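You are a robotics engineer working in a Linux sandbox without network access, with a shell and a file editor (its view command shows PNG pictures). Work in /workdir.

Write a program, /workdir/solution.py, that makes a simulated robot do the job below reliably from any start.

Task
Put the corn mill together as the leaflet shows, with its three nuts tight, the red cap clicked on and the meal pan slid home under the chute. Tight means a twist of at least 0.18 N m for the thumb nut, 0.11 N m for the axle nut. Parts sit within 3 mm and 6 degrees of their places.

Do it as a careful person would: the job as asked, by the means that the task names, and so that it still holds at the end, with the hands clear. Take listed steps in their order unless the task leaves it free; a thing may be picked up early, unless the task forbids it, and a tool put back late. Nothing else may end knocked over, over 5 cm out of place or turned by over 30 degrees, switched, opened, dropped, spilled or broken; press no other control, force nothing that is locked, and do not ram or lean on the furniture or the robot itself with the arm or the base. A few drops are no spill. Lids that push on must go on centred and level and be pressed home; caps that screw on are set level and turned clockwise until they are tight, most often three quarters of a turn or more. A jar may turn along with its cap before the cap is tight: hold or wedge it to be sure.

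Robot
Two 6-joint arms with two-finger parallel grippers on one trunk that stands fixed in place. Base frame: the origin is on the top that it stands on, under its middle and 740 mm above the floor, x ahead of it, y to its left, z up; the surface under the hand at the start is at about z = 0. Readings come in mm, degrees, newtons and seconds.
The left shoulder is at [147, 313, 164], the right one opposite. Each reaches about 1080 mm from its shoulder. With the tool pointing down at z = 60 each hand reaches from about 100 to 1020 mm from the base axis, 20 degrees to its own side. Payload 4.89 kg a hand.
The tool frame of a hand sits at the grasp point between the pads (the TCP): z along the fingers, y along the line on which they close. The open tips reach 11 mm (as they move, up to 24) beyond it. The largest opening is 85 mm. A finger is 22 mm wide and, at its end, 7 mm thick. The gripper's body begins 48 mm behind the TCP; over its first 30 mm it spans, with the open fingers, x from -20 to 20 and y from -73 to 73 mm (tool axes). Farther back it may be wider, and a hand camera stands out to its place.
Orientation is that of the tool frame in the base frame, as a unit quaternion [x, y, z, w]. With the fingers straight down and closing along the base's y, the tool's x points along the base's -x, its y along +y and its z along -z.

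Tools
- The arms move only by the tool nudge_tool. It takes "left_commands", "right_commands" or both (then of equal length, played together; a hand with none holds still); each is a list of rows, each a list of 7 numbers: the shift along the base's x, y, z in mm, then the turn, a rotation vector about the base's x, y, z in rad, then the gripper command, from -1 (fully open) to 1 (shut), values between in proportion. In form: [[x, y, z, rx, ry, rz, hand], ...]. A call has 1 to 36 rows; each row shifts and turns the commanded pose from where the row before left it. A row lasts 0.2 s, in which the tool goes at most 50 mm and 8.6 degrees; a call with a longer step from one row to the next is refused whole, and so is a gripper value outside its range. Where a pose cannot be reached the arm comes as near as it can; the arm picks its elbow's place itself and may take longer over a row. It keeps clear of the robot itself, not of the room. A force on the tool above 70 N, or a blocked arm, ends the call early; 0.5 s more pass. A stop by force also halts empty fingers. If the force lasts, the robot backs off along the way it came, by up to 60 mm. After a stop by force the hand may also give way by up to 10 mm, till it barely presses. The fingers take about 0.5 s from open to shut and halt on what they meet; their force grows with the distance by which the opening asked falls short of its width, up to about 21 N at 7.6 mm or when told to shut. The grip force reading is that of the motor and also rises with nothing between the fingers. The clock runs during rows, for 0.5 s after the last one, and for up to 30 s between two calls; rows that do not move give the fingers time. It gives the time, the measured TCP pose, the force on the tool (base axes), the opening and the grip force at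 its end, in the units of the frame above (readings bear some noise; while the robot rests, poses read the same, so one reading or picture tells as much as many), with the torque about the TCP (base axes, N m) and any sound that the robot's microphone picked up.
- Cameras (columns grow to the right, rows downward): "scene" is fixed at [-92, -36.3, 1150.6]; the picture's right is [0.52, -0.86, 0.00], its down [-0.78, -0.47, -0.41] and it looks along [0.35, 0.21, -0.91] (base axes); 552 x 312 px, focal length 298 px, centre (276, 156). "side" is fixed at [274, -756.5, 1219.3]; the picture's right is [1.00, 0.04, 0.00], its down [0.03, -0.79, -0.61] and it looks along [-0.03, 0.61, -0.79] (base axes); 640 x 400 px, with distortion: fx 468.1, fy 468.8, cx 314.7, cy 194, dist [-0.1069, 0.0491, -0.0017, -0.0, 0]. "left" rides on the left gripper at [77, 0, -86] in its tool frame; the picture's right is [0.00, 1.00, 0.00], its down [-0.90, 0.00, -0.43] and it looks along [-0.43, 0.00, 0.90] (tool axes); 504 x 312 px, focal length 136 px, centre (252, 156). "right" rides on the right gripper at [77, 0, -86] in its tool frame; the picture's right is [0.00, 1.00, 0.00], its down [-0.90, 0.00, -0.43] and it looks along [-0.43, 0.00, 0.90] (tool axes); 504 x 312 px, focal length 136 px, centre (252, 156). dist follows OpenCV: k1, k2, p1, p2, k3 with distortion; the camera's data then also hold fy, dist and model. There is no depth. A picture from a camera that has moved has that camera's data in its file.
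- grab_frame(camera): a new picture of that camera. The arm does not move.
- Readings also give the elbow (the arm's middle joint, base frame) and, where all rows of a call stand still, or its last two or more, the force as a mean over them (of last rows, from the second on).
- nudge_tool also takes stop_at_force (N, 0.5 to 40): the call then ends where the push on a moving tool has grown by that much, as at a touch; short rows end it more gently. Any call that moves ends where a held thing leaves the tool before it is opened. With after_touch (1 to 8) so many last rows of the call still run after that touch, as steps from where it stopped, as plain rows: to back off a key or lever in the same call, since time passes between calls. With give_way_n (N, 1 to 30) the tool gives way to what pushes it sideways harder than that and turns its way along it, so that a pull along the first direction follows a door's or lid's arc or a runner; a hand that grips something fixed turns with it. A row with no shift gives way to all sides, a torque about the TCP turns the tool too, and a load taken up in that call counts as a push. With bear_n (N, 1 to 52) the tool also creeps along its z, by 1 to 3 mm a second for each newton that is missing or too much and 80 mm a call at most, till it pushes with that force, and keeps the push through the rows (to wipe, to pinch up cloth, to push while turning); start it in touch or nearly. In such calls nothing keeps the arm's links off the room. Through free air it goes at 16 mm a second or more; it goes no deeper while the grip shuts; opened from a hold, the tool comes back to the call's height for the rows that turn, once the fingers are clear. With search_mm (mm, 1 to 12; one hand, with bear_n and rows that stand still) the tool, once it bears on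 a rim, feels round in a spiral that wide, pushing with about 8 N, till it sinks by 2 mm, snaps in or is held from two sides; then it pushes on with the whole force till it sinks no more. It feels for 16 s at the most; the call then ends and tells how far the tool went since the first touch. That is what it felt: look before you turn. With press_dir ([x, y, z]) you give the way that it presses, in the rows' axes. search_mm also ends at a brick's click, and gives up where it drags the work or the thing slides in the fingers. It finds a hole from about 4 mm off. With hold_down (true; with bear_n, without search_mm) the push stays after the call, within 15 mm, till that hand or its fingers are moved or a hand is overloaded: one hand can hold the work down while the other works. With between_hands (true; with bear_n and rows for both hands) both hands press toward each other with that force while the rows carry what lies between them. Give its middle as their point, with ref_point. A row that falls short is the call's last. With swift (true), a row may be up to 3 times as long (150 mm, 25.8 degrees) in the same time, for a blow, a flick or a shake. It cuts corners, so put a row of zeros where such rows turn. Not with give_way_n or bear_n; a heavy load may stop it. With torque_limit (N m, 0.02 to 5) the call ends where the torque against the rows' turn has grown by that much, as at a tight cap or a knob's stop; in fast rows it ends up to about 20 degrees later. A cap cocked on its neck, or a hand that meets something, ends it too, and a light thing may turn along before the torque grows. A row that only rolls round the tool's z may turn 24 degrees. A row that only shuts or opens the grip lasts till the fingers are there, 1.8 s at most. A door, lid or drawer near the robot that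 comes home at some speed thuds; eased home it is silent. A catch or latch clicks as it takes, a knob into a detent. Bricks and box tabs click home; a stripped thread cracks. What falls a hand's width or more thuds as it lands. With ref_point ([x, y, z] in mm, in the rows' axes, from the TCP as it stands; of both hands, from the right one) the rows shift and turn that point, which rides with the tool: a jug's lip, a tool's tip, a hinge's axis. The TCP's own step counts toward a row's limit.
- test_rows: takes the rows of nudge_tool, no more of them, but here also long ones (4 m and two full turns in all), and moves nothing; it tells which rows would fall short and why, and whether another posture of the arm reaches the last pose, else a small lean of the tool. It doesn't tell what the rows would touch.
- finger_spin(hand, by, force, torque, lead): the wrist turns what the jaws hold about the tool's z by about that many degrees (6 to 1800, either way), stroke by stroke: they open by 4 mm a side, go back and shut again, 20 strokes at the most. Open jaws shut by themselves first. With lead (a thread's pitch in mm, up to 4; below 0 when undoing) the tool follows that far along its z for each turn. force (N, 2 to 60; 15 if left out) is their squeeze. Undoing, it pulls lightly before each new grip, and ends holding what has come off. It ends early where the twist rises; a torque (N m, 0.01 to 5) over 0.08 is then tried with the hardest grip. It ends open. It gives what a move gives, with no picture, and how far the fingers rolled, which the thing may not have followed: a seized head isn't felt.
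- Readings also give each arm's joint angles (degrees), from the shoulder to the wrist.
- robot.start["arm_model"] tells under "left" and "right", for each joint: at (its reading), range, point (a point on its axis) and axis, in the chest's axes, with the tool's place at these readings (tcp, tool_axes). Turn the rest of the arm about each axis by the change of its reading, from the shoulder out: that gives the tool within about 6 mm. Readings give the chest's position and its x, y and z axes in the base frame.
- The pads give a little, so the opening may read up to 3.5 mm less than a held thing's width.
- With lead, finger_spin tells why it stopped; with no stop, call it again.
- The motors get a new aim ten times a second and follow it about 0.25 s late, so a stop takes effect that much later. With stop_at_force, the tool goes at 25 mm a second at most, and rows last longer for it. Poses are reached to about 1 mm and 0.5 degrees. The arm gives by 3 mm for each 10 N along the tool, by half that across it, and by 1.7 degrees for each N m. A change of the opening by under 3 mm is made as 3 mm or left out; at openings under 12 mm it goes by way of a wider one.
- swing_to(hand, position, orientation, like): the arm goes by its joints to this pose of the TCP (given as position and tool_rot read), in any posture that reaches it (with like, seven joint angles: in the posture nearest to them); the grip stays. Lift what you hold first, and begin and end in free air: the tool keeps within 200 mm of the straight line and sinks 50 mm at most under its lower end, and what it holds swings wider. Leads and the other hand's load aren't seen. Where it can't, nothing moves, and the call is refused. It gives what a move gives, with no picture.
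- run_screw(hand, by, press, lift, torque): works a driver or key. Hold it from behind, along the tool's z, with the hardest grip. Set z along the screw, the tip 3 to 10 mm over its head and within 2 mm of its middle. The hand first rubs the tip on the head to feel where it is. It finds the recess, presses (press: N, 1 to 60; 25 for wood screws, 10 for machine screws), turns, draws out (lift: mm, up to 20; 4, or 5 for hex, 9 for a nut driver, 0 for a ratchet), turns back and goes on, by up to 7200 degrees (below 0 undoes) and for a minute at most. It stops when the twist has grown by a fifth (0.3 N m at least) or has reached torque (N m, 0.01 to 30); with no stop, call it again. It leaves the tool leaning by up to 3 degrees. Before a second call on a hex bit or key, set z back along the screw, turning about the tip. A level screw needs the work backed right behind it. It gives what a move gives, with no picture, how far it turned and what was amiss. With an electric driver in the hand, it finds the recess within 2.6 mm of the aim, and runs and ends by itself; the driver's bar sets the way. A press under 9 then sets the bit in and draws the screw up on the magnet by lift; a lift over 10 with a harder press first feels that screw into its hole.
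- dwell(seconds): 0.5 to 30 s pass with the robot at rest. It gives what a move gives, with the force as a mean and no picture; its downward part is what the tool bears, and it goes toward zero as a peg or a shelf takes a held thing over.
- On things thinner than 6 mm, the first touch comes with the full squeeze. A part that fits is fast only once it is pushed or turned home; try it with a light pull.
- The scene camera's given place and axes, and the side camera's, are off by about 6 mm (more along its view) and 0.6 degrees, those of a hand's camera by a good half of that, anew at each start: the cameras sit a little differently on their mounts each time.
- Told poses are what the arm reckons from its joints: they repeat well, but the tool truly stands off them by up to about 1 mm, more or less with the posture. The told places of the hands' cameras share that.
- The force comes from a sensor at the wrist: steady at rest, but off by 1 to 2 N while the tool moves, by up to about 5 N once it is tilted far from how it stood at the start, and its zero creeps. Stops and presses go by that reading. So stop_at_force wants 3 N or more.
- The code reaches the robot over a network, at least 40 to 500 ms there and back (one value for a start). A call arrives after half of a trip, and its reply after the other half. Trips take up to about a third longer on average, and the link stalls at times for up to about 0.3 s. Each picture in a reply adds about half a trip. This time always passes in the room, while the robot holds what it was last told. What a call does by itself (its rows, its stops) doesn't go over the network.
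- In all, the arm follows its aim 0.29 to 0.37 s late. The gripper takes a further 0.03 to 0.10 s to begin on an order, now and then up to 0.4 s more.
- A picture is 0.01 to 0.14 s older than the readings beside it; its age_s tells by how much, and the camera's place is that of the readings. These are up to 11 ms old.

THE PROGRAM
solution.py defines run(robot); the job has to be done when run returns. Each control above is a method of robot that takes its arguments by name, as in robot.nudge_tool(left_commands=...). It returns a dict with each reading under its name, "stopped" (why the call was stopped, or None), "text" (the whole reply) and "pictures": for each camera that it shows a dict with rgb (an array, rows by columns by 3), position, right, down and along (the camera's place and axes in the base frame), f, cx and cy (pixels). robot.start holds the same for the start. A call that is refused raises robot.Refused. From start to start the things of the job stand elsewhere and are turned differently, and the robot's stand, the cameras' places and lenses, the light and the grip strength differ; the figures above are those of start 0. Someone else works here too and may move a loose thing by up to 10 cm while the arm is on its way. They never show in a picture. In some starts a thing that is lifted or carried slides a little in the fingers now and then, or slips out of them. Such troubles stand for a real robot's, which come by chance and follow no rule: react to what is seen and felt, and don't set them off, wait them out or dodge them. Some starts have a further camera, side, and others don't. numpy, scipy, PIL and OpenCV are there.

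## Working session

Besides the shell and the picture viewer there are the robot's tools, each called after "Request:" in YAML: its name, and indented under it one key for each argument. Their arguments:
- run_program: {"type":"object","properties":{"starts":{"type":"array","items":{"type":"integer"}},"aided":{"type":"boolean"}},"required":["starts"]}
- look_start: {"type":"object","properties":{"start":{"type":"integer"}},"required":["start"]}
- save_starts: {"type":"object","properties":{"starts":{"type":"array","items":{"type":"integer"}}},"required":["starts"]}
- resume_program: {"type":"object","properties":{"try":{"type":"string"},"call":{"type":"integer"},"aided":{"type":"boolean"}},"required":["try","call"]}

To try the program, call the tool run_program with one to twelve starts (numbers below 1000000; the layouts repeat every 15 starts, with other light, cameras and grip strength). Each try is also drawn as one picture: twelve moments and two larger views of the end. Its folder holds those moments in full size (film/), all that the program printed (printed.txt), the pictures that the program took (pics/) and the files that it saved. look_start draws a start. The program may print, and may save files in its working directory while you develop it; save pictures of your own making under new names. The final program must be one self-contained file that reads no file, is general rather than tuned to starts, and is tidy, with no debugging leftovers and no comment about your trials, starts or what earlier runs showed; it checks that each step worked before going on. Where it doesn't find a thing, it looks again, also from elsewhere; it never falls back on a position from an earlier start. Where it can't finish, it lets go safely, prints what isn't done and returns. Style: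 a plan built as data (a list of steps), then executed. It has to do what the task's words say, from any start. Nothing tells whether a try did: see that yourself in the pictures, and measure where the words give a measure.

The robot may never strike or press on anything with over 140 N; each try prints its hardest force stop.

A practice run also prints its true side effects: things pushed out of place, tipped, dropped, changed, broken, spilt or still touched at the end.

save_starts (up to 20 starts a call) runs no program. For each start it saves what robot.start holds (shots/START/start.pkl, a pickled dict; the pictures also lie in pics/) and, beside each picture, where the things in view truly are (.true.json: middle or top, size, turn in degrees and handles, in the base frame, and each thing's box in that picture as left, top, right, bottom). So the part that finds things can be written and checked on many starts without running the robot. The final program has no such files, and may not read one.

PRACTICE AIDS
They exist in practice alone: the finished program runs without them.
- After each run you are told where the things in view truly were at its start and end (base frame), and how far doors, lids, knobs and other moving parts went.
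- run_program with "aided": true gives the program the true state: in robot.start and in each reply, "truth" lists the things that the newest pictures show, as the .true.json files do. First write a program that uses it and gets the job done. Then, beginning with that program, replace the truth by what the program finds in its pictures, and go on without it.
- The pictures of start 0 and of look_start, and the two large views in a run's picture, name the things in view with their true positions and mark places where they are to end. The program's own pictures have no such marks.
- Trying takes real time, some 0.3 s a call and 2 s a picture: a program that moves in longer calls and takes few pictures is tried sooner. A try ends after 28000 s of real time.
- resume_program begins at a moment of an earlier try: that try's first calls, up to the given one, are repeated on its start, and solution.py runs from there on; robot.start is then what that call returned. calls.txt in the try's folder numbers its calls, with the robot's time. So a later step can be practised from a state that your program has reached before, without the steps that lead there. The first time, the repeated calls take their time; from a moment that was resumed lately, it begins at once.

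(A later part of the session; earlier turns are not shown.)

```bash
cd /workdir && cat src/50_cell.py && sed -n 150,234p src/20_parts.py
```

```text
# ---------------------------------------------------------------- the work place

# Camera places (x, y on the arm's own side, z), with the hand's yaw and tilt, for looking over the table.
SURVEY = [(400, 130, 300, 0, 0), (170, 150, 300, 0, 10), (250, 350, 300, 0, 20), (430, 420, 300, 0, 0),
          (230, 580, 300, 0, 25)]
FURTHER = [(100, 620, 300, 60, 20), (400, 600, 300, 0, 0), (560, 330, 340, 180, 0), (330, 250, 280, 90, 0),
           (120, 220, 280, 0, 25), (200, 20, 300, 0, 10), (400, 0, 320, 180, 0)]
# Tool places (x, z) and yaws over the mill, for calibrating a camera.
CALIBRATION = [(0, 215, 0), (0, 215, 90), (0, 215, 180), (0, 215, 270), (100, 140, 0), (-100, 140, 180)]
# The tool's distances and leans for looking round a place on the table, and at a part from close by.
ROUND = [(165, 0), (250, 0), (230, 25), (230, -25)]
CLOSE = [(58, -15), (60, 0), (90, 0), (90, 25), (130, 0), *ROUND]
# The heights on the mill at which a dropped part may come to rest.
LEDGES = (10, 80, 92, 97)
MOVED_BY, BOUNCED_BY = 150.0, 220.0
LOOKS, SURVEYS = 8, 3


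def camera_over(at, yaw, tilt):
    """The tool pose that puts the hand's camera at a point."""
    tool = pose(yaw=yaw, pitch=180 + tilt)
    return shifted(tool, np.array(at) - carry(tool, CAMERA_AT))


@dataclass
class Load:
    """A part in the fingers, with its pose in the tool frame and the pose in which it stood."""
    kind: Kind
    pose: np.ndarray
    origin: np.ndarray

    @property
    def balls(self):
        return np.c_[carry(self.pose, self.kind.balls[:, :3]), self.kind.balls[:, 3]]


class Cell:
    """The robot and what it knows of the things round it."""

    def __init__(self, robot):
        self.robot, self.readings = robot, dict(robot.start)
        self.arms = {side: Arm(robot, side, self.readings) for side in SIDES}
        self.cameras = {side: Camera() for side in SIDES}
        self.mill = self.leaflet = self.table = None
        self.mill_for, self.loose, self.fitted, self.table_points, self.attempted, self.lost = {}, [], [], [], [], []

    @property
    def fixed(self):
        return [thing for thing in (self.mill, self.leaflet, *self.fitted) if thing]

    @property
    def things(self):
        return self.fixed + self.loose

    @property
    def joints(self):
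        return {side: arm.joints for side, arm in self.arms.items()}

    @property
    def unfitted(self):
        return [kind for kind in PARTS for _ in range(kind.count - sum(thing.kind is kind for thing in self.fitted))]

    def part(self, kind):
        return next(thing for thing in self.fitted if thing.kind is kind)

    def others(self, thing):
        return [other for other in self.things if other is not thing]

    def least_match(self, thing):
        """The match from which a part counts as seen: less on or beside the mill, against which dark edges fade."""
        off = depth_off(MILL.solids, carry(inverse(self.mill.pose), thing.pose[:3, 3]))
        return FOUND * (0.6 if off < thing.kind.hold.width / 2 + 10 else 1)

    def space(self, side, without=None):
        return Space(side, self.others(without), self.arms[OTHER[side]].joints)

    def view(self, side, picture):
        arm, other = self.arms[side], self.arms[OTHER[side]]
        return View(picture, self.cameras[side], *robot_balls(side, arm.joints, other.joints, arm.width))

    def look(self, side):
        return self.view(side, self.robot.grab_frame(camera=side)["pictures"][side])

    def path(self, side, goal):
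        """A free path to a tool pose or to joint angles, closer by the robot itself if need be, or None."""
        arm, space = self.arms[side], self.space(side)
        joints = joints_for(side, goal)[0] if np.ndim(goal) == 2 else goal
        opening, load = (arm.width, arm.load.balls) if arm.load else (arm.opening, None)
        path = space.route(arm.joints, joints, opening, load)
        return replace(space, leeway=LEEWAY).route(arm.joints, joints, opening, load) if path is None else path

    def travel(self, side, path):
        arm = self.arms[side]
        if path is None:
            raise Setback(f"the {side} arm has no free path")
        stopped = len(path) and arm.follow([*path, path[-1]])
        if stopped:
            raise Setback(f"the {side} arm did not arrive: {stopped}")

    def go(self, side, goal):
        self.travel(side, self.path(side, goal))

    def retreat_for(self, side, park):
        """The posture that an arm has to be in for the other one to reach its park; None if none will do."""
        arm, other = self.arms[side], self.arms[OTHER[side]]
        for retreat in (arm.joints, *(parked(side, *place) for place in PARKS)):
            if (Space(other.side, self.things, retreat).route(other.joints, park, other.opening) is not None
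                    and self.path(side, retreat) is not None):
                return retreat
        return None

    def make_way(self, side, park=None):
        """Parks the other arm, so that this one can work."""
        park = parked(OTHER[side]) if park is None else park
        retreat = self.retreat_for(side, park)
        if retreat is None:
            raise Setback("the arms are in each other's way")
        self.go(side, retreat)
        self.go(OTHER[side], park)

    def has_paths(self, plan, shift):
        """Whether the arm can get to the part, and with it to its goal shifted by so much."""
        thing, side, opening = plan.thing, plan.side, open_width(plan.thing.kind)
        retreat, space = self.retreat_for(side, plan.park), Space(side, self.others(thing), plan.park)
        if retreat is None:
            return False
        over_part = joints_for(side, hover(space, thing.pose @ plan.grasp, opening))[0]
        over_goal = joints_for(side, shifted(plan.goal @ plan.grasp, shift))[0]
        load = Load(thing.kind, inverse(plan.grasp), thing.pose)
        return (Space(side, self.things, plan.park).route(retreat, over_part, opening) is not None
                and space.route(over_part, over_goal, thing.kind.hold.width, load.balls) is not None)

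    def path_to_part(self, plan):
        """Gets both arms ready for a plan; returns the path to over its part, or None if the robot can't reach it."""
        side, arm, grasp = plan.side, self.arms[plan.side], plan.thing.pose @ plan.grasp
        self.make_way(side, plan.park)
        arm.open_to(open_width(plan.thing.kind))
        over = hover(self.space(side, plan.thing), grasp, arm.opening)
        path = self.path(side, over)
        return path if path is not None and arm.can_follow([*path, *line(over, grasp, 25)]) else None

    def choose(self, plans, shift):
        """Takes the hand over a part by the best plan that is unlike those that came to nothing; None if none works."""
        plans, blocked = [plan for plan in plans if sum(plan.likeness(other) == 1 for other in self.attempted) < 3], []
        for _ in range(min(len(plans), 16)):
            plan = max(plans, key=lambda plan: plan.worth - 3 * sum(map(plan.likeness, self.attempted))
                       - 8 * sum(plan.likeness(other) for other in blocked if np.allclose(other.park, plan.park)))
            path = self.path_to_part(plan) if self.has_paths(plan, shift) else None
            if path is not None:
                self.attempted.append(plan)
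                self.travel(plan.side, path)
                return plan
            blocked.append(plan)
            plans = [other for other in plans if other is not plan]
        return None

    def look_from(self, side, tools, count=np.inf):
        """Views from those of the tool poses that can be reached, up to a count."""
        views = []
        for tool in tools:
            if len(views) < count and self.space(side).room_at(tool, self.arms[side].opening)[0] > 8:
                try:
                    self.go(side, tool)
                    views.append(self.look(side))
                except Setback:
                    continue
        return views

    def look_over(self, side, places):
        """Views from camera places on the arm's own side."""
        sign = SIDES[side]
        return self.look_from(side, [camera_over((x, y * sign, z), yaw * sign, tilt) for x, y, z, yaw, tilt in places])

    def look_round(self, side, at, choices, count):
        """Views of a place, from all sides and at the first distances and leans that can be reached."""
        self.arms[side].open_to(FULL_OPENING)
        return self.look_from(side, [pose(at, yaw, 180 + tilt) @ pose((0, 0, -back))
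                                     for back, tilt in choices for yaw in (0, 90, 180, 270)], count)

    def find_mill(self):
        """Finds the mill and the leaflet that stands behind it."""
        views = [self.view(side, self.robot.start["pictures"][side]) for side in SIDES]
        for side, y in (("left", 0), ("left", 250), ("right", 250), (None, None)):
            table = Map(views, 4.0)
            mill = table.candidates(MILL, 1)[0]
            leaflets = [found for found in table.candidates(LEAFLET, 8) if gap(found.pose, mill.pose) < 400]
            if mill.match > (0.33 if side else 0.14) and leaflets and leaflets[0].match > (0.5 if side else 0.25):
                self.mill, self.leaflet = replace(mill, doubt=8), replace(leaflets[0], doubt=10)
                return
            if side:
                self.make_way(side)
                views += self.look_over(side, [(330, y, 470, 0, 0)])
        raise Stuck("the mill and its leaflet were not found")

    def calibrate(self, side):
        """Finds how the hand's camera sits and where the mill is for this arm; returns the views that it took."""
        self.make_way(side)
        tools = np.array([self.mill.pose @ pose((x, 0, z), yaw, 180) for x, z, yaw in CALIBRATION])
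        near = self.look_from(side, tools[np.argsort(-np.nan_to_num(joints_for(side, tools)[:, 5]))])
        wide, camera, fits = self.look_over(side, SURVEY), self.cameras[side], []
        closer = Map(near, 3.0, area=around([self.mill.pose], 240)).candidates(MILL, 1)[0]
        for mill in (self.mill, closer, replace(closer, pose=closer.pose @ pose(yaw=180))):
            camera.correction = pose()
            for views, reach in ((near, 5), (near + wide[:2], 2)):
                mill = fit(mill, views, standing(MILL, rise=0.7), reach=reach, camera=camera)
            fits.append((mill, camera.correction))
        mill, camera.correction = max(fits, key=lambda found: found[0].match)
        if len(near) < 3 or mill.match < 0.4:
            raise Stuck(f"the {side} camera could not be calibrated on the mill")
        self.mill_for[side], self.mill = mill.pose, replace(mill, doubt=0)
        return near + wide

    def prepare(self):
        """Calibrates both cameras and finds everything."""
        self.find_mill()
        views = [view for side in SIDES for view in self.calibrate(side)]
        leaflet = fit(self.leaflet, best_views(self.leaflet, views, 5), standing(LEAFLET), reach=4)
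        self.leaflet = replace(leaflet, doubt=3) if leaflet.match > 0.4 else self.leaflet
        self.table = Map(views, 4.0, [self.mill]).table_top()
        self.survey(views)
        self.table_points = [thing.pose[:2, 3] for thing in self.things]

    def survey(self, views=()):
        """Finds the loose parts in the views, and looks from other places while any is missing."""
        views, fallen = list(views), not views
        rounds = [(side, places) for places in ((FURTHER,) if views else (SURVEY, FURTHER)) for side in SIDES]
        for side, places in [*rounds, (None, None)]:
            if len(views) > len(SURVEY):
                self.loose = spot_parts(views, self.unfitted, self.fixed, self.table, fallen)
                if len(self.loose) == len(self.unfitted):
                    return
            if side:
                self.make_way(side)
                views += self.look_over(side, places)

    def search(self, side, kind, places):
        """Looks for a lost part, standing or fallen, round the places where it was."""
        stops = np.linspace(places[0][:3, 3], places[-1][:3, 3], int(gap(places[0], places[-1]) / 150) + 1) * [1, 1, 0]
        views = [view for stop in stops for view in self.look_round(side, stop, ROUND, 4 if len(stops) < 3 else 2)]
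        self.loose += spot_parts(views, [kind.part], self.things, around(places, BOUNCED_BY, self.table), fallen=True)

    def search_mill(self, side, kind):
        """Looks for a part that has come to rest on the mill, standing or else fallen."""
        self.make_way(side)
        views = [view for x in (0, -70) for view in self.look_round(side, carry(self.mill.pose, (x, 0, 0)), ROUND, 4)]
        for fallen in (False, True):
            found = [thing for floor in LEDGES
                     for thing in spot_parts(views, [kind], self.things, around([self.mill.pose], 125), fallen, floor)
                     if any(bears(below, thing) for below in self.fixed)]
            if found:
                self.loose.append(max(found, key=lambda thing: thing.match))
                return

    def inspect(self, thing):
        """Looks at a stubby part from close by and from all sides, to tell which way up it is."""
        views = []
        for side in sorted(SIDES, key=lambda side: -SIDES[side] * thing.pose[1, 3]):
            if len(views) < 3:
                self.make_way(side)
                views += self.look_round(side, thing.pose[:3, 3], CLOSE, 4)
        self.loose.remove(thing)
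        area = around([thing.pose], MOVED_BY, self.table)
        for seen in [*spot_parts(views, [thing.kind.part], self.things, area, fallen=True), thing]:
            whole = [view for view in views if in_full_view(seen, view, self.things)]
            showing = best_views(seen, whole or views, 4, self.things)
            if showing and (placed := way_up(seen, showing)).match > LIKE_ENOUGH:
                self.loose.append(replace(placed, upset=gap(seen.pose, thing.pose) > 40))
                return

    def find(self, kind):
        """The loose parts of a kind, standing ones first, once it is known where and how they lie."""
        surveys = 0
        for _ in range(LOOKS):
            parts = [thing for thing in self.loose if thing.kind.part is kind]
            upset = [thing for thing in parts if thing.upset]
            if upset:
                self.inspect(upset[0])
            elif parts:
                return sorted(parts, key=lambda thing: thing.kind is not kind)
            elif surveys < SURVEYS:
                surveys += 1
                self.survey()
                if not any(thing.kind.part is kind for thing in self.loose):
                    self.search_mill(list(SIDES)[surveys % 2], kind)
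        raise Stuck(f"the {kind.name} was not found")

    def review(self, side, view, target):
        """Follows the loose parts in a view to where they are now; says whether the target is still in its place."""
        in_place = False
        for thing in sorted(self.loose, key=lambda thing: thing is not target):
            others = self.others(thing)
            if thing is not target and not (gap(thing.pose, target.pose) < 220 and in_full_view(thing, view, others)):
                continue
            seen = fit(thing, [view], standing(thing.kind), others)
            if seen.match <= self.least_match(thing):
                area = around([thing.pose], MOVED_BY + thing.kind.radius, self.table)
                found = spot_parts([view], [thing.kind], others, area)
                if not found and thing is target:
                    self.loose.remove(thing)
                    self.lost.append((side, thing.kind, [thing.pose]))
                    raise Setback(f"the {thing.kind.name} is no longer where it was")
                thing.pose = found[0].pose if found else thing.pose
            elif thing is target:
                in_place, thing.pose = True, seen.pose
        return in_place
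            [circle(25.5, 1.5, DARK, ALL_ROUND), square_hole(24)])
WORM = Kind("feed worm", 90, Hold(35, 22), [drum(17.5, 0, 38)], [circle(18.1, 36.8, PALE), square_hole(38)])
BURR_RING = Kind("burr ring", 180, Hold(28, 1.5, ((-62, 0), (62, 180))),
                 [drum(47, 0, 12), block(-102, 102, -14, 14, 0, 12)],
                 [circle(47, 12, PALE, arc=(22, 158)), circle(47, 12, PALE, arc=(202, 338)), ears(48, 12, PALE),
                  circle(-23, 12, PALE, ALL_ROUND), *(round_hole(3.7, 12, (way * STUD_SPAN, 0)) for way in (1, -1))])
HOPPER = Kind("corn hopper", 180, Hold(28, 0.8, ((-78, 0), (78, 180))),
              [drum(30, 0, 25, top=39), drum(39, 25, 55, top=50, wall=4), block(-102, 102, -14, 14, 0, 5)],
              [circle(49.7, 55, RED), ears(55, 5, RED), both_ways([(102, -14), (102, 14)], 0.5, RED, NEAR_SIDE)])
SPACER = Kind("stud spacer", 0, Hold(20, 1.5), [drum(10, 0, 8)],
              [circle(10, 7.5, DARK), round_hole(3.6, 8), circle(9.8, 0.7, DARK, NEAR_SIDE)], count=2)
THUMB_NUT = Kind("thumb nut", 0, Hold(28, 5), [drum(14, 0, 15)],
                 [circle(13.6, 14.3, YELLOW), round_hole(2.9, 15.2), circle(12.9, 6, YELLOW, NEAR_SIDE)], count=2)
COLLAR = Kind("spacing collar", 90, Hold(32, 5), [drum(16, 0, 16)], [circle(16, 16, PALE), square_hole(16)])
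PIN_SPAN = 100.0
CRANK = Kind("mill crank", 360, Hold(34, 6, ((0, 0), (0, 180))),
             [drum(17, 0, 20), drum(19, 0, 21, (-60, 0)), block(-60, 100, -8, 8, 0, 9), drum(12.5, 0, 9, (PIN_SPAN, 0)),
              drum(4.5, 9, 58.5, (PIN_SPAN, 0))],
             [circle(16.7, 20, GREEN, arc=(35, 145)), circle(16.7, 20, GREEN, arc=(215, 325)), square_hole(20),
              circle(18.5, 20.5, GREEN, at=(-60, 0), arc=(35, 325)),
              circle(12.5, 9, GREEN, at=(PIN_SPAN, 0), arc=(-130, 130)),
              sides([(22, -8), (88, -8)], 9, GREEN), sides([(88, 8), (22, 8)], 9, GREEN)])
AXLE_NUT = Kind("axle nut", 0, Hold(34, 5), [drum(17, 0, 20)],
                [circle(16.1, 19.4, DARK), circle(16.4, 1, DARK, NEAR_SIDE)])
GRIP = Kind("crank grip", 0, Hold(27, 20), [drum(13.5, 0, 40)], [circle(-3.5, 40, NOT_BLACK, ALL_ROUND)])
CAP = Kind("grip cap", 0, Hold(18, 3), [drum(9, 0, 11), drum(7, 11, 14)],
           [circle(9, 11, RED), circle(8.5, 0.5, RED, NEAR_SIDE)])
PARTS = [HOPPER, BURR_RING, CRANK, PAN, CONE, WORM, COLLAR, SLEEVE, AXLE_NUT, THUMB_NUT, THRUST_RING, SPACER, CAP, GRIP]
LOOKALIKE = {THRUST_RING: THUMB_NUT, THUMB_NUT: THRUST_RING, WORM: COLLAR, COLLAR: WORM}


# ---------------------------------------------------------------- parts that have fallen over

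def lying(kind, period, grip_at, edges, drop=0.0):
    """A round part that lies on its side, with its foot toward -x; the pads may stand out over its foot by drop."""
    half, radius = kind.height / 2, kind.hold.width / 2
    return Kind(f"fallen {kind.name}", period, Hold(2 * radius, 1.5, ((grip_at, 0), (grip_at, 180))),
                [block(-half, half, -radius, radius, 0, 2 * radius)], edges,
                becomes=kind, turn=pose((-half - drop, 0, radius), pitch=90))


def on_rim(kind, period, grip_at, tint, drop=0.0):
    """A short, plain cylinder that stands on its rim."""
    half, radius = kind.height / 2, kind.hold.width / 2
    edges = [flanks(radius, -half, half, radius, tint), *(butt(radius, x, radius, tint) for x in (half, -half))]
    return lying(kind, period, grip_at, edges, drop)


def upturned(fallen, grip_at, edges):
    """A round part that stands on its head, and is laid on its side first."""
    height, radius = fallen.part.height, fallen.hold.width / 2
    return Kind(f"upturned {fallen.part.name}", 30, Hold(2 * radius, 1.5, ((grip_at, 0), (grip_at, 180))),
                [drum(radius, 0, height)], edges, becomes=fallen, turn=pose((-radius, 0, height / 2), pitch=90))


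FALLEN_SLEEVE = Kind("fallen sleeve", 360, Hold(16, 2.5, tuple((x, yaw) for x in (0, -20, 20) for yaw in (0, 180))),
                     [block(-50, 50, -8, 8, 0, 21), block(-50, -47, -13, 13, 0, 29)],
                     [*(band(x, x + 32, 8, 18.4 - 0.07 * x, PALE) for x in (-46, -14, 18)),
                      sides([(50, -8), (50, 8)], 16, PALE, ALL_ROUND),
                      sides([(-48.7, 12), (-48.7, -12)], 27, PALE, ALL_ROUND, trim=0),
                      *(sides([(-45.7, y), (-45.7, y + 4)], 24, PALE, ALL_ROUND, trim=0) for y in (-14, 10))],
                     becomes=SLEEVE, turn=pose((-50, 0, 15), pitch=94))
# The worm's sides and ends mirror the table, so only its upper half looks pale.
FALLEN_WORM = lying(WORM, 180, 0,
                    [band(-12, 12, 14, 29, PALE, FAR_SIDE), both_ways([(19.5, -10), (19.5, 10)], 33, PALE),
                     band(-12, 12, 16.5, 27, PALE, NEAR_SIDE), both_ways([(19, -10), (19, 10)], 29, PALE, NEAR_SIDE)])
FALLEN_GRIP = lying(GRIP, 180, 0,
                    [flanks(13, -12, 12, 13.5, WOOD), both_ways([(20, -8), (20, 8)], 24.4, WOOD, ALL_ROUND)])
FALLEN_NUT = lying(THUMB_NUT, 360, 4,
                   [flanks(13.6, -1.5, 7.5, 14, YELLOW), butt(13.6, 7.5, 14, YELLOW), butt(8, -7.5, 14, YELLOW),
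                    *(sides([(-1.5, y), (-1.5, y - 3)], 22, YELLOW, ALL_ROUND, trim=0) for y in (13, -10))])
FALLEN_CAP = lying(CAP, 360, 2, [flanks(9, -7, 5, 9, RED), butt(9, -7, 9, RED), butt(7.5, 7, 9, RED)])
UPTURNED_NUT = upturned(FALLEN_NUT, -3,
                        [circle(13.6, 8.5, YELLOW), round_hole(3.2, 15), circle(13, 0.7, YELLOW, NEAR_SIDE)])
UPTURNED_CAP = upturned(FALLEN_CAP, 1.5, [circle(8.7, 14, RED), round_hole(3.5, 14), circle(8.7, 2, RED, NEAR_SIDE)])
FALLEN_AXLE_NUT = on_rim(AXLE_NUT, 360, 2, DARK)
UPTURNED_AXLE_NUT = upturned(FALLEN_AXLE_NUT, -3, [circle(16.7, 20, DARK), circle(16.2, 1, DARK, NEAR_SIDE)])
FALLEN = [FALLEN_SLEEVE, FALLEN_WORM, FALLEN_GRIP, FALLEN_NUT, FALLEN_CAP, FALLEN_AXLE_NUT, UPTURNED_NUT, UPTURNED_CAP,
          on_rim(SPACER, 180, 1, DARK, 6), on_rim(THRUST_RING, 180, 4, YELLOW, 3), on_rim(COLLAR, 180, 4, PALE)]
# The same parts as gripped by their ends, for when they have rolled up against something.
ENDWAYS = {kind: replace(kind, hold=Hold(kind.part.height, 1.5, ((0, 90), (0, 270))), edges=[kind.edges], usual=kind)
           for kind in (FALLEN_WORM, FALLEN_GRIP, FALLEN_NUT, FALLEN_CAP)}
# The parts that look much the same whichever way up they are: their exact shape, their bore and their colour.
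STUBBY = {THUMB_NUT: ([drum(7.7, 0, 5.5), drum(14, 5.5, 15)], drum(2.8, -1, 16), YELLOW),
          CAP: ([drum(9, 0, 11), drum(9, 11, 14, top=5.4)], drum(4.1, -1, 10), RED)}
```

```bash
cd /workdir && cat src/35_vision.py
```

```text
# ---------------------------------------------------------------- pictures

def free_run(eye, rays, balls):
    """How far each ray runs before it meets one of the balls."""
    centres = balls[:, :3] - eye
    along = rays @ centres.T
    inside = along ** 2 - (centres ** 2).sum(1) + balls[:, 3] ** 2
    return np.where((inside > 0) & (along > 0), along - np.sqrt(abs(inside)), np.inf).min(-1)


def tinted(colours, tint):
    """How much of a tint the colours have."""
    low, high = TINT_RANGES[tint]
    return np.clip(colours @ TINTS[tint], low, high) - low


class View:
    """A hand camera's picture with its colours balanced on the wood, and how far it sees past the robot itself."""

    def __init__(self, picture, camera, body, fingers):
        self.camera, self.told = camera, pose(picture["position"])
        axes, focus = np.array([picture[axis] for axis in ("right", "down", "along")]), picture["f"]
        self.told[:3, :3] = Rotation.from_matrix(axes.T).as_matrix()
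        self.lens = np.array([[focus, 0, picture["cx"] - 0.5], [0, focus, picture["cy"] - 0.5], [0, 0, 1]])
        rgb = np.asarray(picture["rgb"], np.float32)
        red, green, blue = np.moveaxis(rgb, -1, 0)
        wood = (red > 1.03 * green) & (red < 1.4 * green) & (green > 1.12 * blue) & (green < 2 * blue) & (green > 60)
        level = np.median(rgb[wood], 0) if wood.sum() > 500 else np.array([185, 155, 110])
        self.image = cv2.GaussianBlur((rgb / level).astype(np.float32), (0, 0), 0.5)
        height, width = red.shape
        columns, rows = np.meshgrid(np.arange(1.5, width, 4), np.arange(1.5, height, 4))
        rays = unit(np.stack([columns, rows, 1 + 0 * rows], -1) @ inverse(self.lens).T @ self.frame[:3, :3].T)
        free = np.where(np.isfinite(free_run(self.eye, rays, fingers)), 0, free_run(self.eye, rays, body))
        self.steepness = cv2.resize(np.maximum(-rays[..., 2], 0).astype(np.float32), (width, height))
        self.free = cv2.resize(free, (width, height), interpolation=cv2.INTER_NEAREST)
        self.free[[0, 1, -2, -1]] = self.free[:, [0, 1, -2, -1]] = 0

    @property
    def frame(self):
        return self.told @ self.camera.correction

    @property
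    def eye(self):
        return self.frame[:3, 3]

    @property
    def bare(self):
        """Where the picture has the colour of the table."""
        red, green, blue = np.moveaxis(self.image, -1, 0)
        return (abs(red - green) < 0.13 * green) & (abs(blue - green) < 0.2 * green) & (green > 0.6)

    def project(self, points):
        rays = carry(inverse(self.frame), points) @ self.lens.T
        return rays[..., :2] / np.maximum(rays[..., 2:], 1.0)

    def shows(self, points):
        pixels = np.clip(self.project(points) + 0.5, 0, np.array(self.free.shape[::-1]) - 1).astype(int)
        return self.free[pixels[..., 1], pixels[..., 0]] > length(points - self.eye)

    def colours(self, pixels):
        return cv2.remap(self.image, pixels.astype(np.float32), None, cv2.INTER_CUBIC, borderMode=cv2.BORDER_REPLICATE)


@dataclass
class Camera:
    """How a hand camera really sits, relative to where it is told to be."""
    correction: np.ndarray = field(default_factory=pose)


def hidden(points, eye, things):
    """Which points lie behind one of the things."""
    behind = np.zeros(len(points), bool)
    for thing in things:
        if off_segment(thing.pose[:3, 3], points.mean(0), eye) < thing.kind.extent + np.ptp(points, axis=0).max():
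            steps = points[:, None] + unit(eye - points)[:, None] * np.geomspace(4, 200, 28)[:, None]
            behind |= (depth_off(thing.kind.solids, carry(inverse(thing.pose), steps)) < -0.7).any(1)
    return behind


def in_full_view(thing, view, others):
    """Whether a view shows all of a thing."""
    points = carry(thing.pose, thing.kind.edges[:, :3])
    return view.shows(points).all() and not hidden(points, view.eye, others).any()


# ---------------------------------------------------------------- fitting a shape to its edges

EDGE_TRUST = 200.0
CAMERA_FREEDOM = (3, 3, 5, 0.35, 0.35, 0.35)


class EdgeSight:
    """The edge points of a thing that one view shows, and where it shows them."""

    def __init__(self, view, thing, others=()):
        edges, points = thing.kind.edges, carry(thing.pose, thing.kind.edges[:, :3])
        facing = (unit(view.eye - points) * (edges[:, 3:5] @ thing.pose[:3, :2].T)).sum(1)
        showing = view.shows(points) & ((edges[:, 6] == ALL_ROUND) | (edges[:, 6] * (facing - 0.05) > 0))
        if showing.any():
            showing[showing] = ~hidden(points[showing], view.eye, others if thing.kind.becomes else [thing, *others])
        self.view, self.edges = view, edges[showing]

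    def measure(self, frame, reach):
        """The points, how far (px) the picture's edge lies outside each, its contrast, and px per mm of their shift."""
        view, points = self.view, carry(frame, self.edges[:, :3])
        normals = self.edges[:, 3:5] @ frame[:3, :2].T
        pixels = view.project(points)
        slopes = (view.project(points[:, None] + 0.01 * np.eye(3)) - pixels[:, None]) / 0.01
        along = unit(np.einsum("nk,nkj->nj", np.cross(frame[:3, 2], normals), slopes))
        across = along[:, ::-1] * [1, -1]
        across *= np.sign(np.einsum("nk,nkj,nj->n", normals, slopes, across))[:, None]
        offsets = np.arange(-reach - 1, reach + 1.01, 0.25)
        colours, tints = view.colours(pixels[:, None] + offsets[:, None] * across[:, None]), self.edges[:, 5]
        profile = np.where(tints[:, None] == NOT_BLACK, tinted(colours, NOT_BLACK),
                           np.einsum("nsc,nc->ns", colours, TINTS[tints.astype(int)]))
        drop, offsets = profile[:, :-6] - profile[:, 6:], offsets[3:-3]
        peaked = (drop[:, 1:-1] >= drop[:, :-2]) & (drop[:, 1:-1] > drop[:, 2:])
        best = 1 + np.argmax(peaked * drop[:, 1:-1] * np.exp(-0.5 * (offsets[1:-1] / reach) ** 2), 1)
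        before, peak, after = (drop[np.arange(len(best)), best + k] for k in (-1, 0, 1))
        bend = np.maximum(2 * peak - before - after, 1e-6)
        offset = offsets[best] + np.clip(0.125 * (after - before) / bend, -0.25, 0.25)
        contrast = np.clip((peak - 0.06) / 0.3, 0, 1) * peaked[np.arange(len(best)), best - 1]
        return points, offset, contrast, np.einsum("nkj,nj->nk", slopes, across)


def sensitivity(frame, points, gains):
    """Pixels per mm and per degree, for shifts and turns of points about a frame's own axes."""
    gains = gains @ frame[:3, :3]
    return np.hstack([gains, np.radians(np.cross(carry(inverse(frame), points), gains))])


def fit(thing, views, freedom, others=(), reach=3.0, pivot=None, camera=None):
    """The thing moved onto its edges in the views, with how well it then matches.

    freedom gives the likely shifts and turns along the axes of the pivot frame (its own by default).
    With a camera, that camera's correction is fitted along with it.
    """
    pivot = thing.pose if pivot is None else pivot
    spread = np.array([*freedom, *(CAMERA_FREEDOM if camera else ())], float) + 1e-3
    change, placed = np.zeros(len(spread)), thing
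    if camera:
        change[6:] = [*camera.correction[:3, 3], *np.degrees(turn_between(pose(), camera.correction))]
    for turn, width in enumerate((reach, reach, (reach + 1.25) / 2, 1.5, 1.25, 1.25)):
        if turn in (0, 3):
            sights = [sight for sight in (EdgeSight(view, placed, others) for view in views) if len(sight.edges)]
            if not sights:
                return replace(thing, match=0.0)
        normal, pull, agreement = np.diag(spread ** -2), -change / spread ** 2, []
        for sight in sights:
            points, offset, contrast, gains = sight.measure(placed.pose, round(width * 4) / 4)
            rows = sensitivity(pivot, points, gains)
            if camera:
                rows = np.hstack([rows, -sensitivity(sight.view.frame, points, gains)])
            weight = contrast / (1 + (offset / (0.35 * width)) ** 2) ** 2 * EDGE_TRUST / max(len(points), 30)
            normal, pull = normal + rows.T @ (rows * weight[:, None]), pull + rows.T @ (weight * offset)
            agreement.append(contrast * np.exp(-(offset / 0.7) ** 2))
        change += np.linalg.solve(normal, pull)
        placed = replace(thing, pose=pivot @ small_pose(change) @ inverse(pivot) @ thing.pose)
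        if camera:
            camera.correction = small_pose(change[6:])
    agreement = np.concatenate(agreement)
    one_view = np.where(thing.kind.edges[:, 6] == ALL_ROUND, 1, 0.5).sum()
    return replace(placed, match=agreement.sum() / max(len(agreement), one_view))


def standing(kind, shift=8.0, turn=8.0, rise=0.0):
    """The freedom of a thing that stands level."""
    return shift, shift, rise, 0, 0, turn if kind.period else 0


# ---------------------------------------------------------------- finding things on the table

IN_REACH = np.array([[-200.0, -900], [800, 900]])
FOUND = 0.3
FEET = [drum(76, 0, 100, (60, 420)), drum(76, 0, 100, (60, -420)), *STAND]


def around(frames, reach, table=IN_REACH):
    """The oblong piece of the table round some frames."""
    places = np.array([frame[:2, 3] for frame in frames])
    return np.clip([places.min(0) - reach, places.max(0) + reach], *table)


def longest_run(flags):
    """Where the longest run of true flags begins and ends."""
    return max(np.flatnonzero(np.diff(np.r_[0, flags, 0])).reshape(-1, 2), key=np.ptp)


class Map:
    """The views laid over one another on level planes, on a grid of the table or of a floor above it."""

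    def __init__(self, views, cell, blockers=(), area=IN_REACH, floor=0.0):
        self.views, self.cell, self.layers, self.corner, self.floor = views, cell, {}, area[0], floor
        self.size = tuple(np.ceil((area[1] - area[0]) / cell).astype(int))
        self.weights = []
        for view in views:
            clear = cv2.erode(np.isinf(view.free).astype(np.uint8), np.ones((13, 13)))
            for corners in (corners for thing in blockers for corners in outlines(thing)):
                cv2.fillConvexPoly(clear, cv2.convexHull(np.clip(view.project(corners), -3e3, 3e3).astype(np.int32)), 0)
            self.weights.append(clear * view.steepness ** 8 * np.float32(300 / max(view.eye[2], 200)) ** 2)
        columns, rows = np.meshgrid(*map(np.arange, self.size))
        ground = np.dstack([self.corner[0] + cell * columns, self.corner[1] + cell * rows, 5 + 0 * rows])
        self.free = depth_off(FEET, ground) > 12
        for thing in blockers:
            self.free &= depth_off(thing.kind.solids[:1], carry(inverse(thing.pose), ground)) > 6

    def overlay(self, z, amounts):
        """The mean at that height of an amount that is given for each view's pixels, and where it is seen at all."""
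        total = np.zeros((*self.size[::-1], 2), np.float32)
        grid = np.c_[self.cell * np.eye(4, 2), (*self.corner, self.floor + z, 1)]
        for view, weight, amount in zip(self.views, self.weights, amounts):
            total += cv2.warpPerspective(np.dstack([amount * weight, weight]).astype(np.float32),
                                         view.lens @ inverse(view.frame)[:3] @ grid, self.size,
                                         flags=cv2.INTER_LINEAR | cv2.WARP_INVERSE_MAP)
        seen = total[..., 1] > 0.01
        return np.where(seen, total[..., 0] / (total[..., 1] + 1e-9), 0), seen

    def layer(self, z, tint):
        if (z, tint) not in self.layers:
            self.layers[z, tint] = self.overlay(z, (tinted(view.image, tint) for view in self.views))
        return self.layers[z, tint]

    def table_top(self):
        """The lower and the upper corner of the oblong whose rows and columns all show bare wood, less a margin."""
        bare, _ = self.overlay(0, (view.bare for view in self.views))
        wide = cv2.morphologyEx((bare > 0.6).astype(np.uint8), cv2.MORPH_OPEN, np.ones((int(30 / self.cell),) * 2))
        rows = longest_run(wide.sum(1) > 50 / self.cell)
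        columns = longest_run(wide[slice(*rows)].sum(0) > 50 / self.cell)
        return self.corner + self.cell * np.c_[columns, rows] + [[40], [-40]]

    def contrast(self, edges, yaw, inset):
        """For each place, how much more of their tint lies inside than outside edges of one height and tint."""
        z, tint = edges[0, 2], int(edges[0, 5])
        amount, seen = self.layer(z, tint)
        half, score = int((length(edges[:, :2]).max() + inset) / self.cell) + 2, 0
        for way, unseen in ((1, 0), (-1, tinted(np.ones(3), tint) + 0.3)):
            points = (edges[:, :2] - way * inset * edges[:, 3:5]) @ pose(yaw=yaw)[:2, :2].T
            columns, rows = np.round(points / self.cell).astype(int).T + half
            kernel = np.zeros((2 * half + 1,) * 2, np.float32)
            np.add.at(kernel, (rows, columns), way / len(edges))
            score += cv2.filter2D(amount + np.float32(unseen) * ~seen, -1, kernel, borderType=cv2.BORDER_REPLICATE)
        return score

    def candidates(self, kind, count):
        """The poses at which the kind's edges fit best; a small thing has to show all of them."""
        edges = kind.edges[kind.edges[:, 6] != NEAR_SIDE]
        groups = [edges[(edges[:, 2] == z) & (edges[:, 5] == tint)] for z, tint in np.unique(edges[:, [2, 5]], axis=0)]
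        shares = np.array([len(group) / len(edges) for group in groups], np.float32)[:, None, None]
        span = length(edges[:, :2]).max()
        inset = np.clip(span / 25, 2.6, 6)
        best, best_yaw = np.full(self.size[::-1], -1.0), np.zeros(self.size[::-1])
        for yaw in np.arange(0, kind.period or 1, min(np.degrees(1.6 * inset / span), 15)):
            scores = np.array([self.contrast(group, yaw, inset) for group in groups])
            score = (np.clip(scores, 0, 1) ** shares).prod(0) if span < 60 else (scores * shares).sum(0)
            best_yaw[score > best] = yaw
            best = np.maximum(best, score)
        best[~self.free] = -1
        found = []
        for _ in range(count):
            row, column = np.unravel_index(best.argmax(), best.shape)
            at = self.corner + self.cell * np.array([column, row])
            found.append(Thing(kind, pose((*at, self.floor), best_yaw[row, column]), best[row, column]))
            cv2.circle(best, (int(column), int(row)), int(max(span, 20) / self.cell), -1, -1)
        return found


def outlines(thing):
    """For each of a thing's solids, points whose hull encloses it."""
    ring = np.stack([np.cos(np.arange(12) * np.pi / 6), np.sin(np.arange(12) * np.pi / 6)], -1)
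    for x, y, half_x, half_y, r0, r1, z0, z1, _ in thing.kind.solids:
        corners = (x, y) + np.sign(ring.round(3)) * (half_x, half_y)
        rims = [np.c_[corners + (radius + 2) * ring, np.full(12, z)] for radius, z in ((r0, z0), (r1, z1))]
        yield carry(thing.pose, np.vstack(rims))


def best_views(thing, views, count, others=()):
    """The views that show a thing largest and most from above."""
    middle, points = carry(thing.pose, (0, 0, thing.kind.height)), carry(thing.pose, thing.kind.edges[::5, :3])
    worth = [(view.shows(points) & ~hidden(points, view.eye, others)).mean() * unit(view.eye - middle)[2] ** 2
             / length(view.eye - middle) for view in views]
    return [views[k] for k in np.argsort(worth)[::-1][:count] if worth[k] > 0.3 * max(worth)]


def crowd(a, b):
    """Whether two things would have to share room."""
    if gap(a.pose, b.pose) > a.kind.radius + b.kind.radius:
        return False
    small, large = sorted((a, b), key=lambda thing: thing.kind.radius)
    ground = small.kind.balls[small.kind.balls[:, 2] < 5, :3] * [1, 1, 0.6]
    return depth_off(large.kind.solids, carry(inverse(large.pose) @ small.pose, ground)).min() < 1


def bears(below, thing):
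    """Whether a thing stands on another one."""
    depths = depth_off(below.kind.solids, carry(inverse(below.pose) @ thing.pose, [(0, 0, -2), (0, 0, 3)]))
    return depths[0] < min(depths[1], thing.kind.radius / 2)


def spot_parts(views, wanted, known, area, fallen=False, floor=0.0):
    """The best matches for a list of kinds, in the room that the known things leave; with fallen, any way up."""
    table, guesses = Map(views, 2.0, () if floor else known, area, floor), []
    for kind in [*dict.fromkeys(wanted), *(kind for kind in FALLEN if fallen and kind.part in wanted)]:
        candidates = table.candidates(kind, kind.count + (2 if kind.radius > 40 else 6))
        for guess, yaw in itertools.product(candidates, range(0, kind.period, 90) if kind.becomes else [0]):
            if guess.match > 0.05:
                turned = replace(guess, pose=guess.pose @ pose(yaw=yaw), upset=fallen and guess.kind.part in STUBBY)
                guesses.append(fit(turned, best_views(guess, views, 4, known), standing(kind), known, reach=2))
    found, wanted = [], [kind.part for kind in wanted]
    for guess in sorted(guesses, key=lambda guess: -guess.match - 0.1 * (guess.kind.part.radius > 40)):
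        if guess.match > FOUND and guess.kind.part in wanted and not any(crowd(guess, near) for near in found + known):
            found.append(guess)
            wanted.remove(guess.kind.part)
    return found


# ---------------------------------------------------------------- telling which way up a stubby part is

LIKE_ENOUGH, STANDING_BONUS = 0.8, 0.004


def shade_of_middle(thing, view):
    """How bright the middle of a part's top is against the rest of it."""
    middle, rest = (carry(thing.pose, circle(radius, thing.kind.height, DARK)[None, :, :3]) for radius in (1.5, 9))
    return np.median(view.colours(view.project(middle))) / np.median(view.colours(view.project(rest)))


def correlation(look, drawing, blur):
    """How well a blurred drawing matches a slightly larger look, where it does so best."""
    blurred = cv2.GaussianBlur(drawing.astype(np.float32), (0, 0), blur)
    return cv2.matchTemplate(look.astype(np.float32), blurred, cv2.TM_CCOEFF_NORMED).max()


def resemblance(thing, view):
    """How well a stubby part matches its look in a view, both in outline and as lit from above with a dark bore."""
    solids, bore, tint = STUBBY[thing.kind.part]
    frame = thing.pose @ thing.kind.upright
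    middle, half = carry(frame, (0, 0, thing.kind.part.height / 2)), int(thing.kind.part.radius) + 7
    way = unit(middle - view.eye)
    aside = unit(np.cross(way, view.frame[:3, 1]))
    screen = middle + np.mgrid[-half:half + 1, -half:half + 1].T @ [aside, np.cross(way, aside)]
    inner = screen[3:-3, 3:-3, None]
    rays = carry(inverse(frame), inner + unit(inner - view.eye) * np.arange(-16, 16, 0.7)[:, None])
    depth = depth_off(solids, rays)
    hits = np.take_along_axis(rays, np.maximum(depth, 0).argmin(-1)[..., None, None], 2)[:, :, 0]
    facing_up = depth_off(solids, hits + frame[2, :3] / 2) - depth_off(solids, hits - frame[2, :3] / 2)
    cover = np.clip(0.5 - depth.min(-1), 0, 1)
    shade = cover * (depth_off([bore], hits) > 0) * (1 + facing_up)
    colours, pixel = view.colours(view.project(screen)), length(middle - view.eye) / view.lens[0, 0]
    return (correlation(colours @ TINTS[tint] / (colours.max(-1) + 0.05), cover, 0.8 * pixel)
            + correlation(tinted(colours, tint), shade, 1.45 * pixel)) / 2


def way_up(thing, views):
    """The stubby part put the way up and round that is most like its look in the views."""
    part, choices = thing.kind.part, []
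    for kind in (kind for kind in (part, *FALLEN) if kind.part is part):
        on_side = kind.becomes is part
        for yaw in range(0, 360, 15) if on_side else [0]:
            choice = Thing(kind, pose(thing.pose[:3, 3], yaw))
            choice.match = np.mean([resemblance(choice, view) for view in views]) + STANDING_BONUS * (not on_side)
            choices.append(choice)
    return max(choices, key=lambda choice: choice.match)
```

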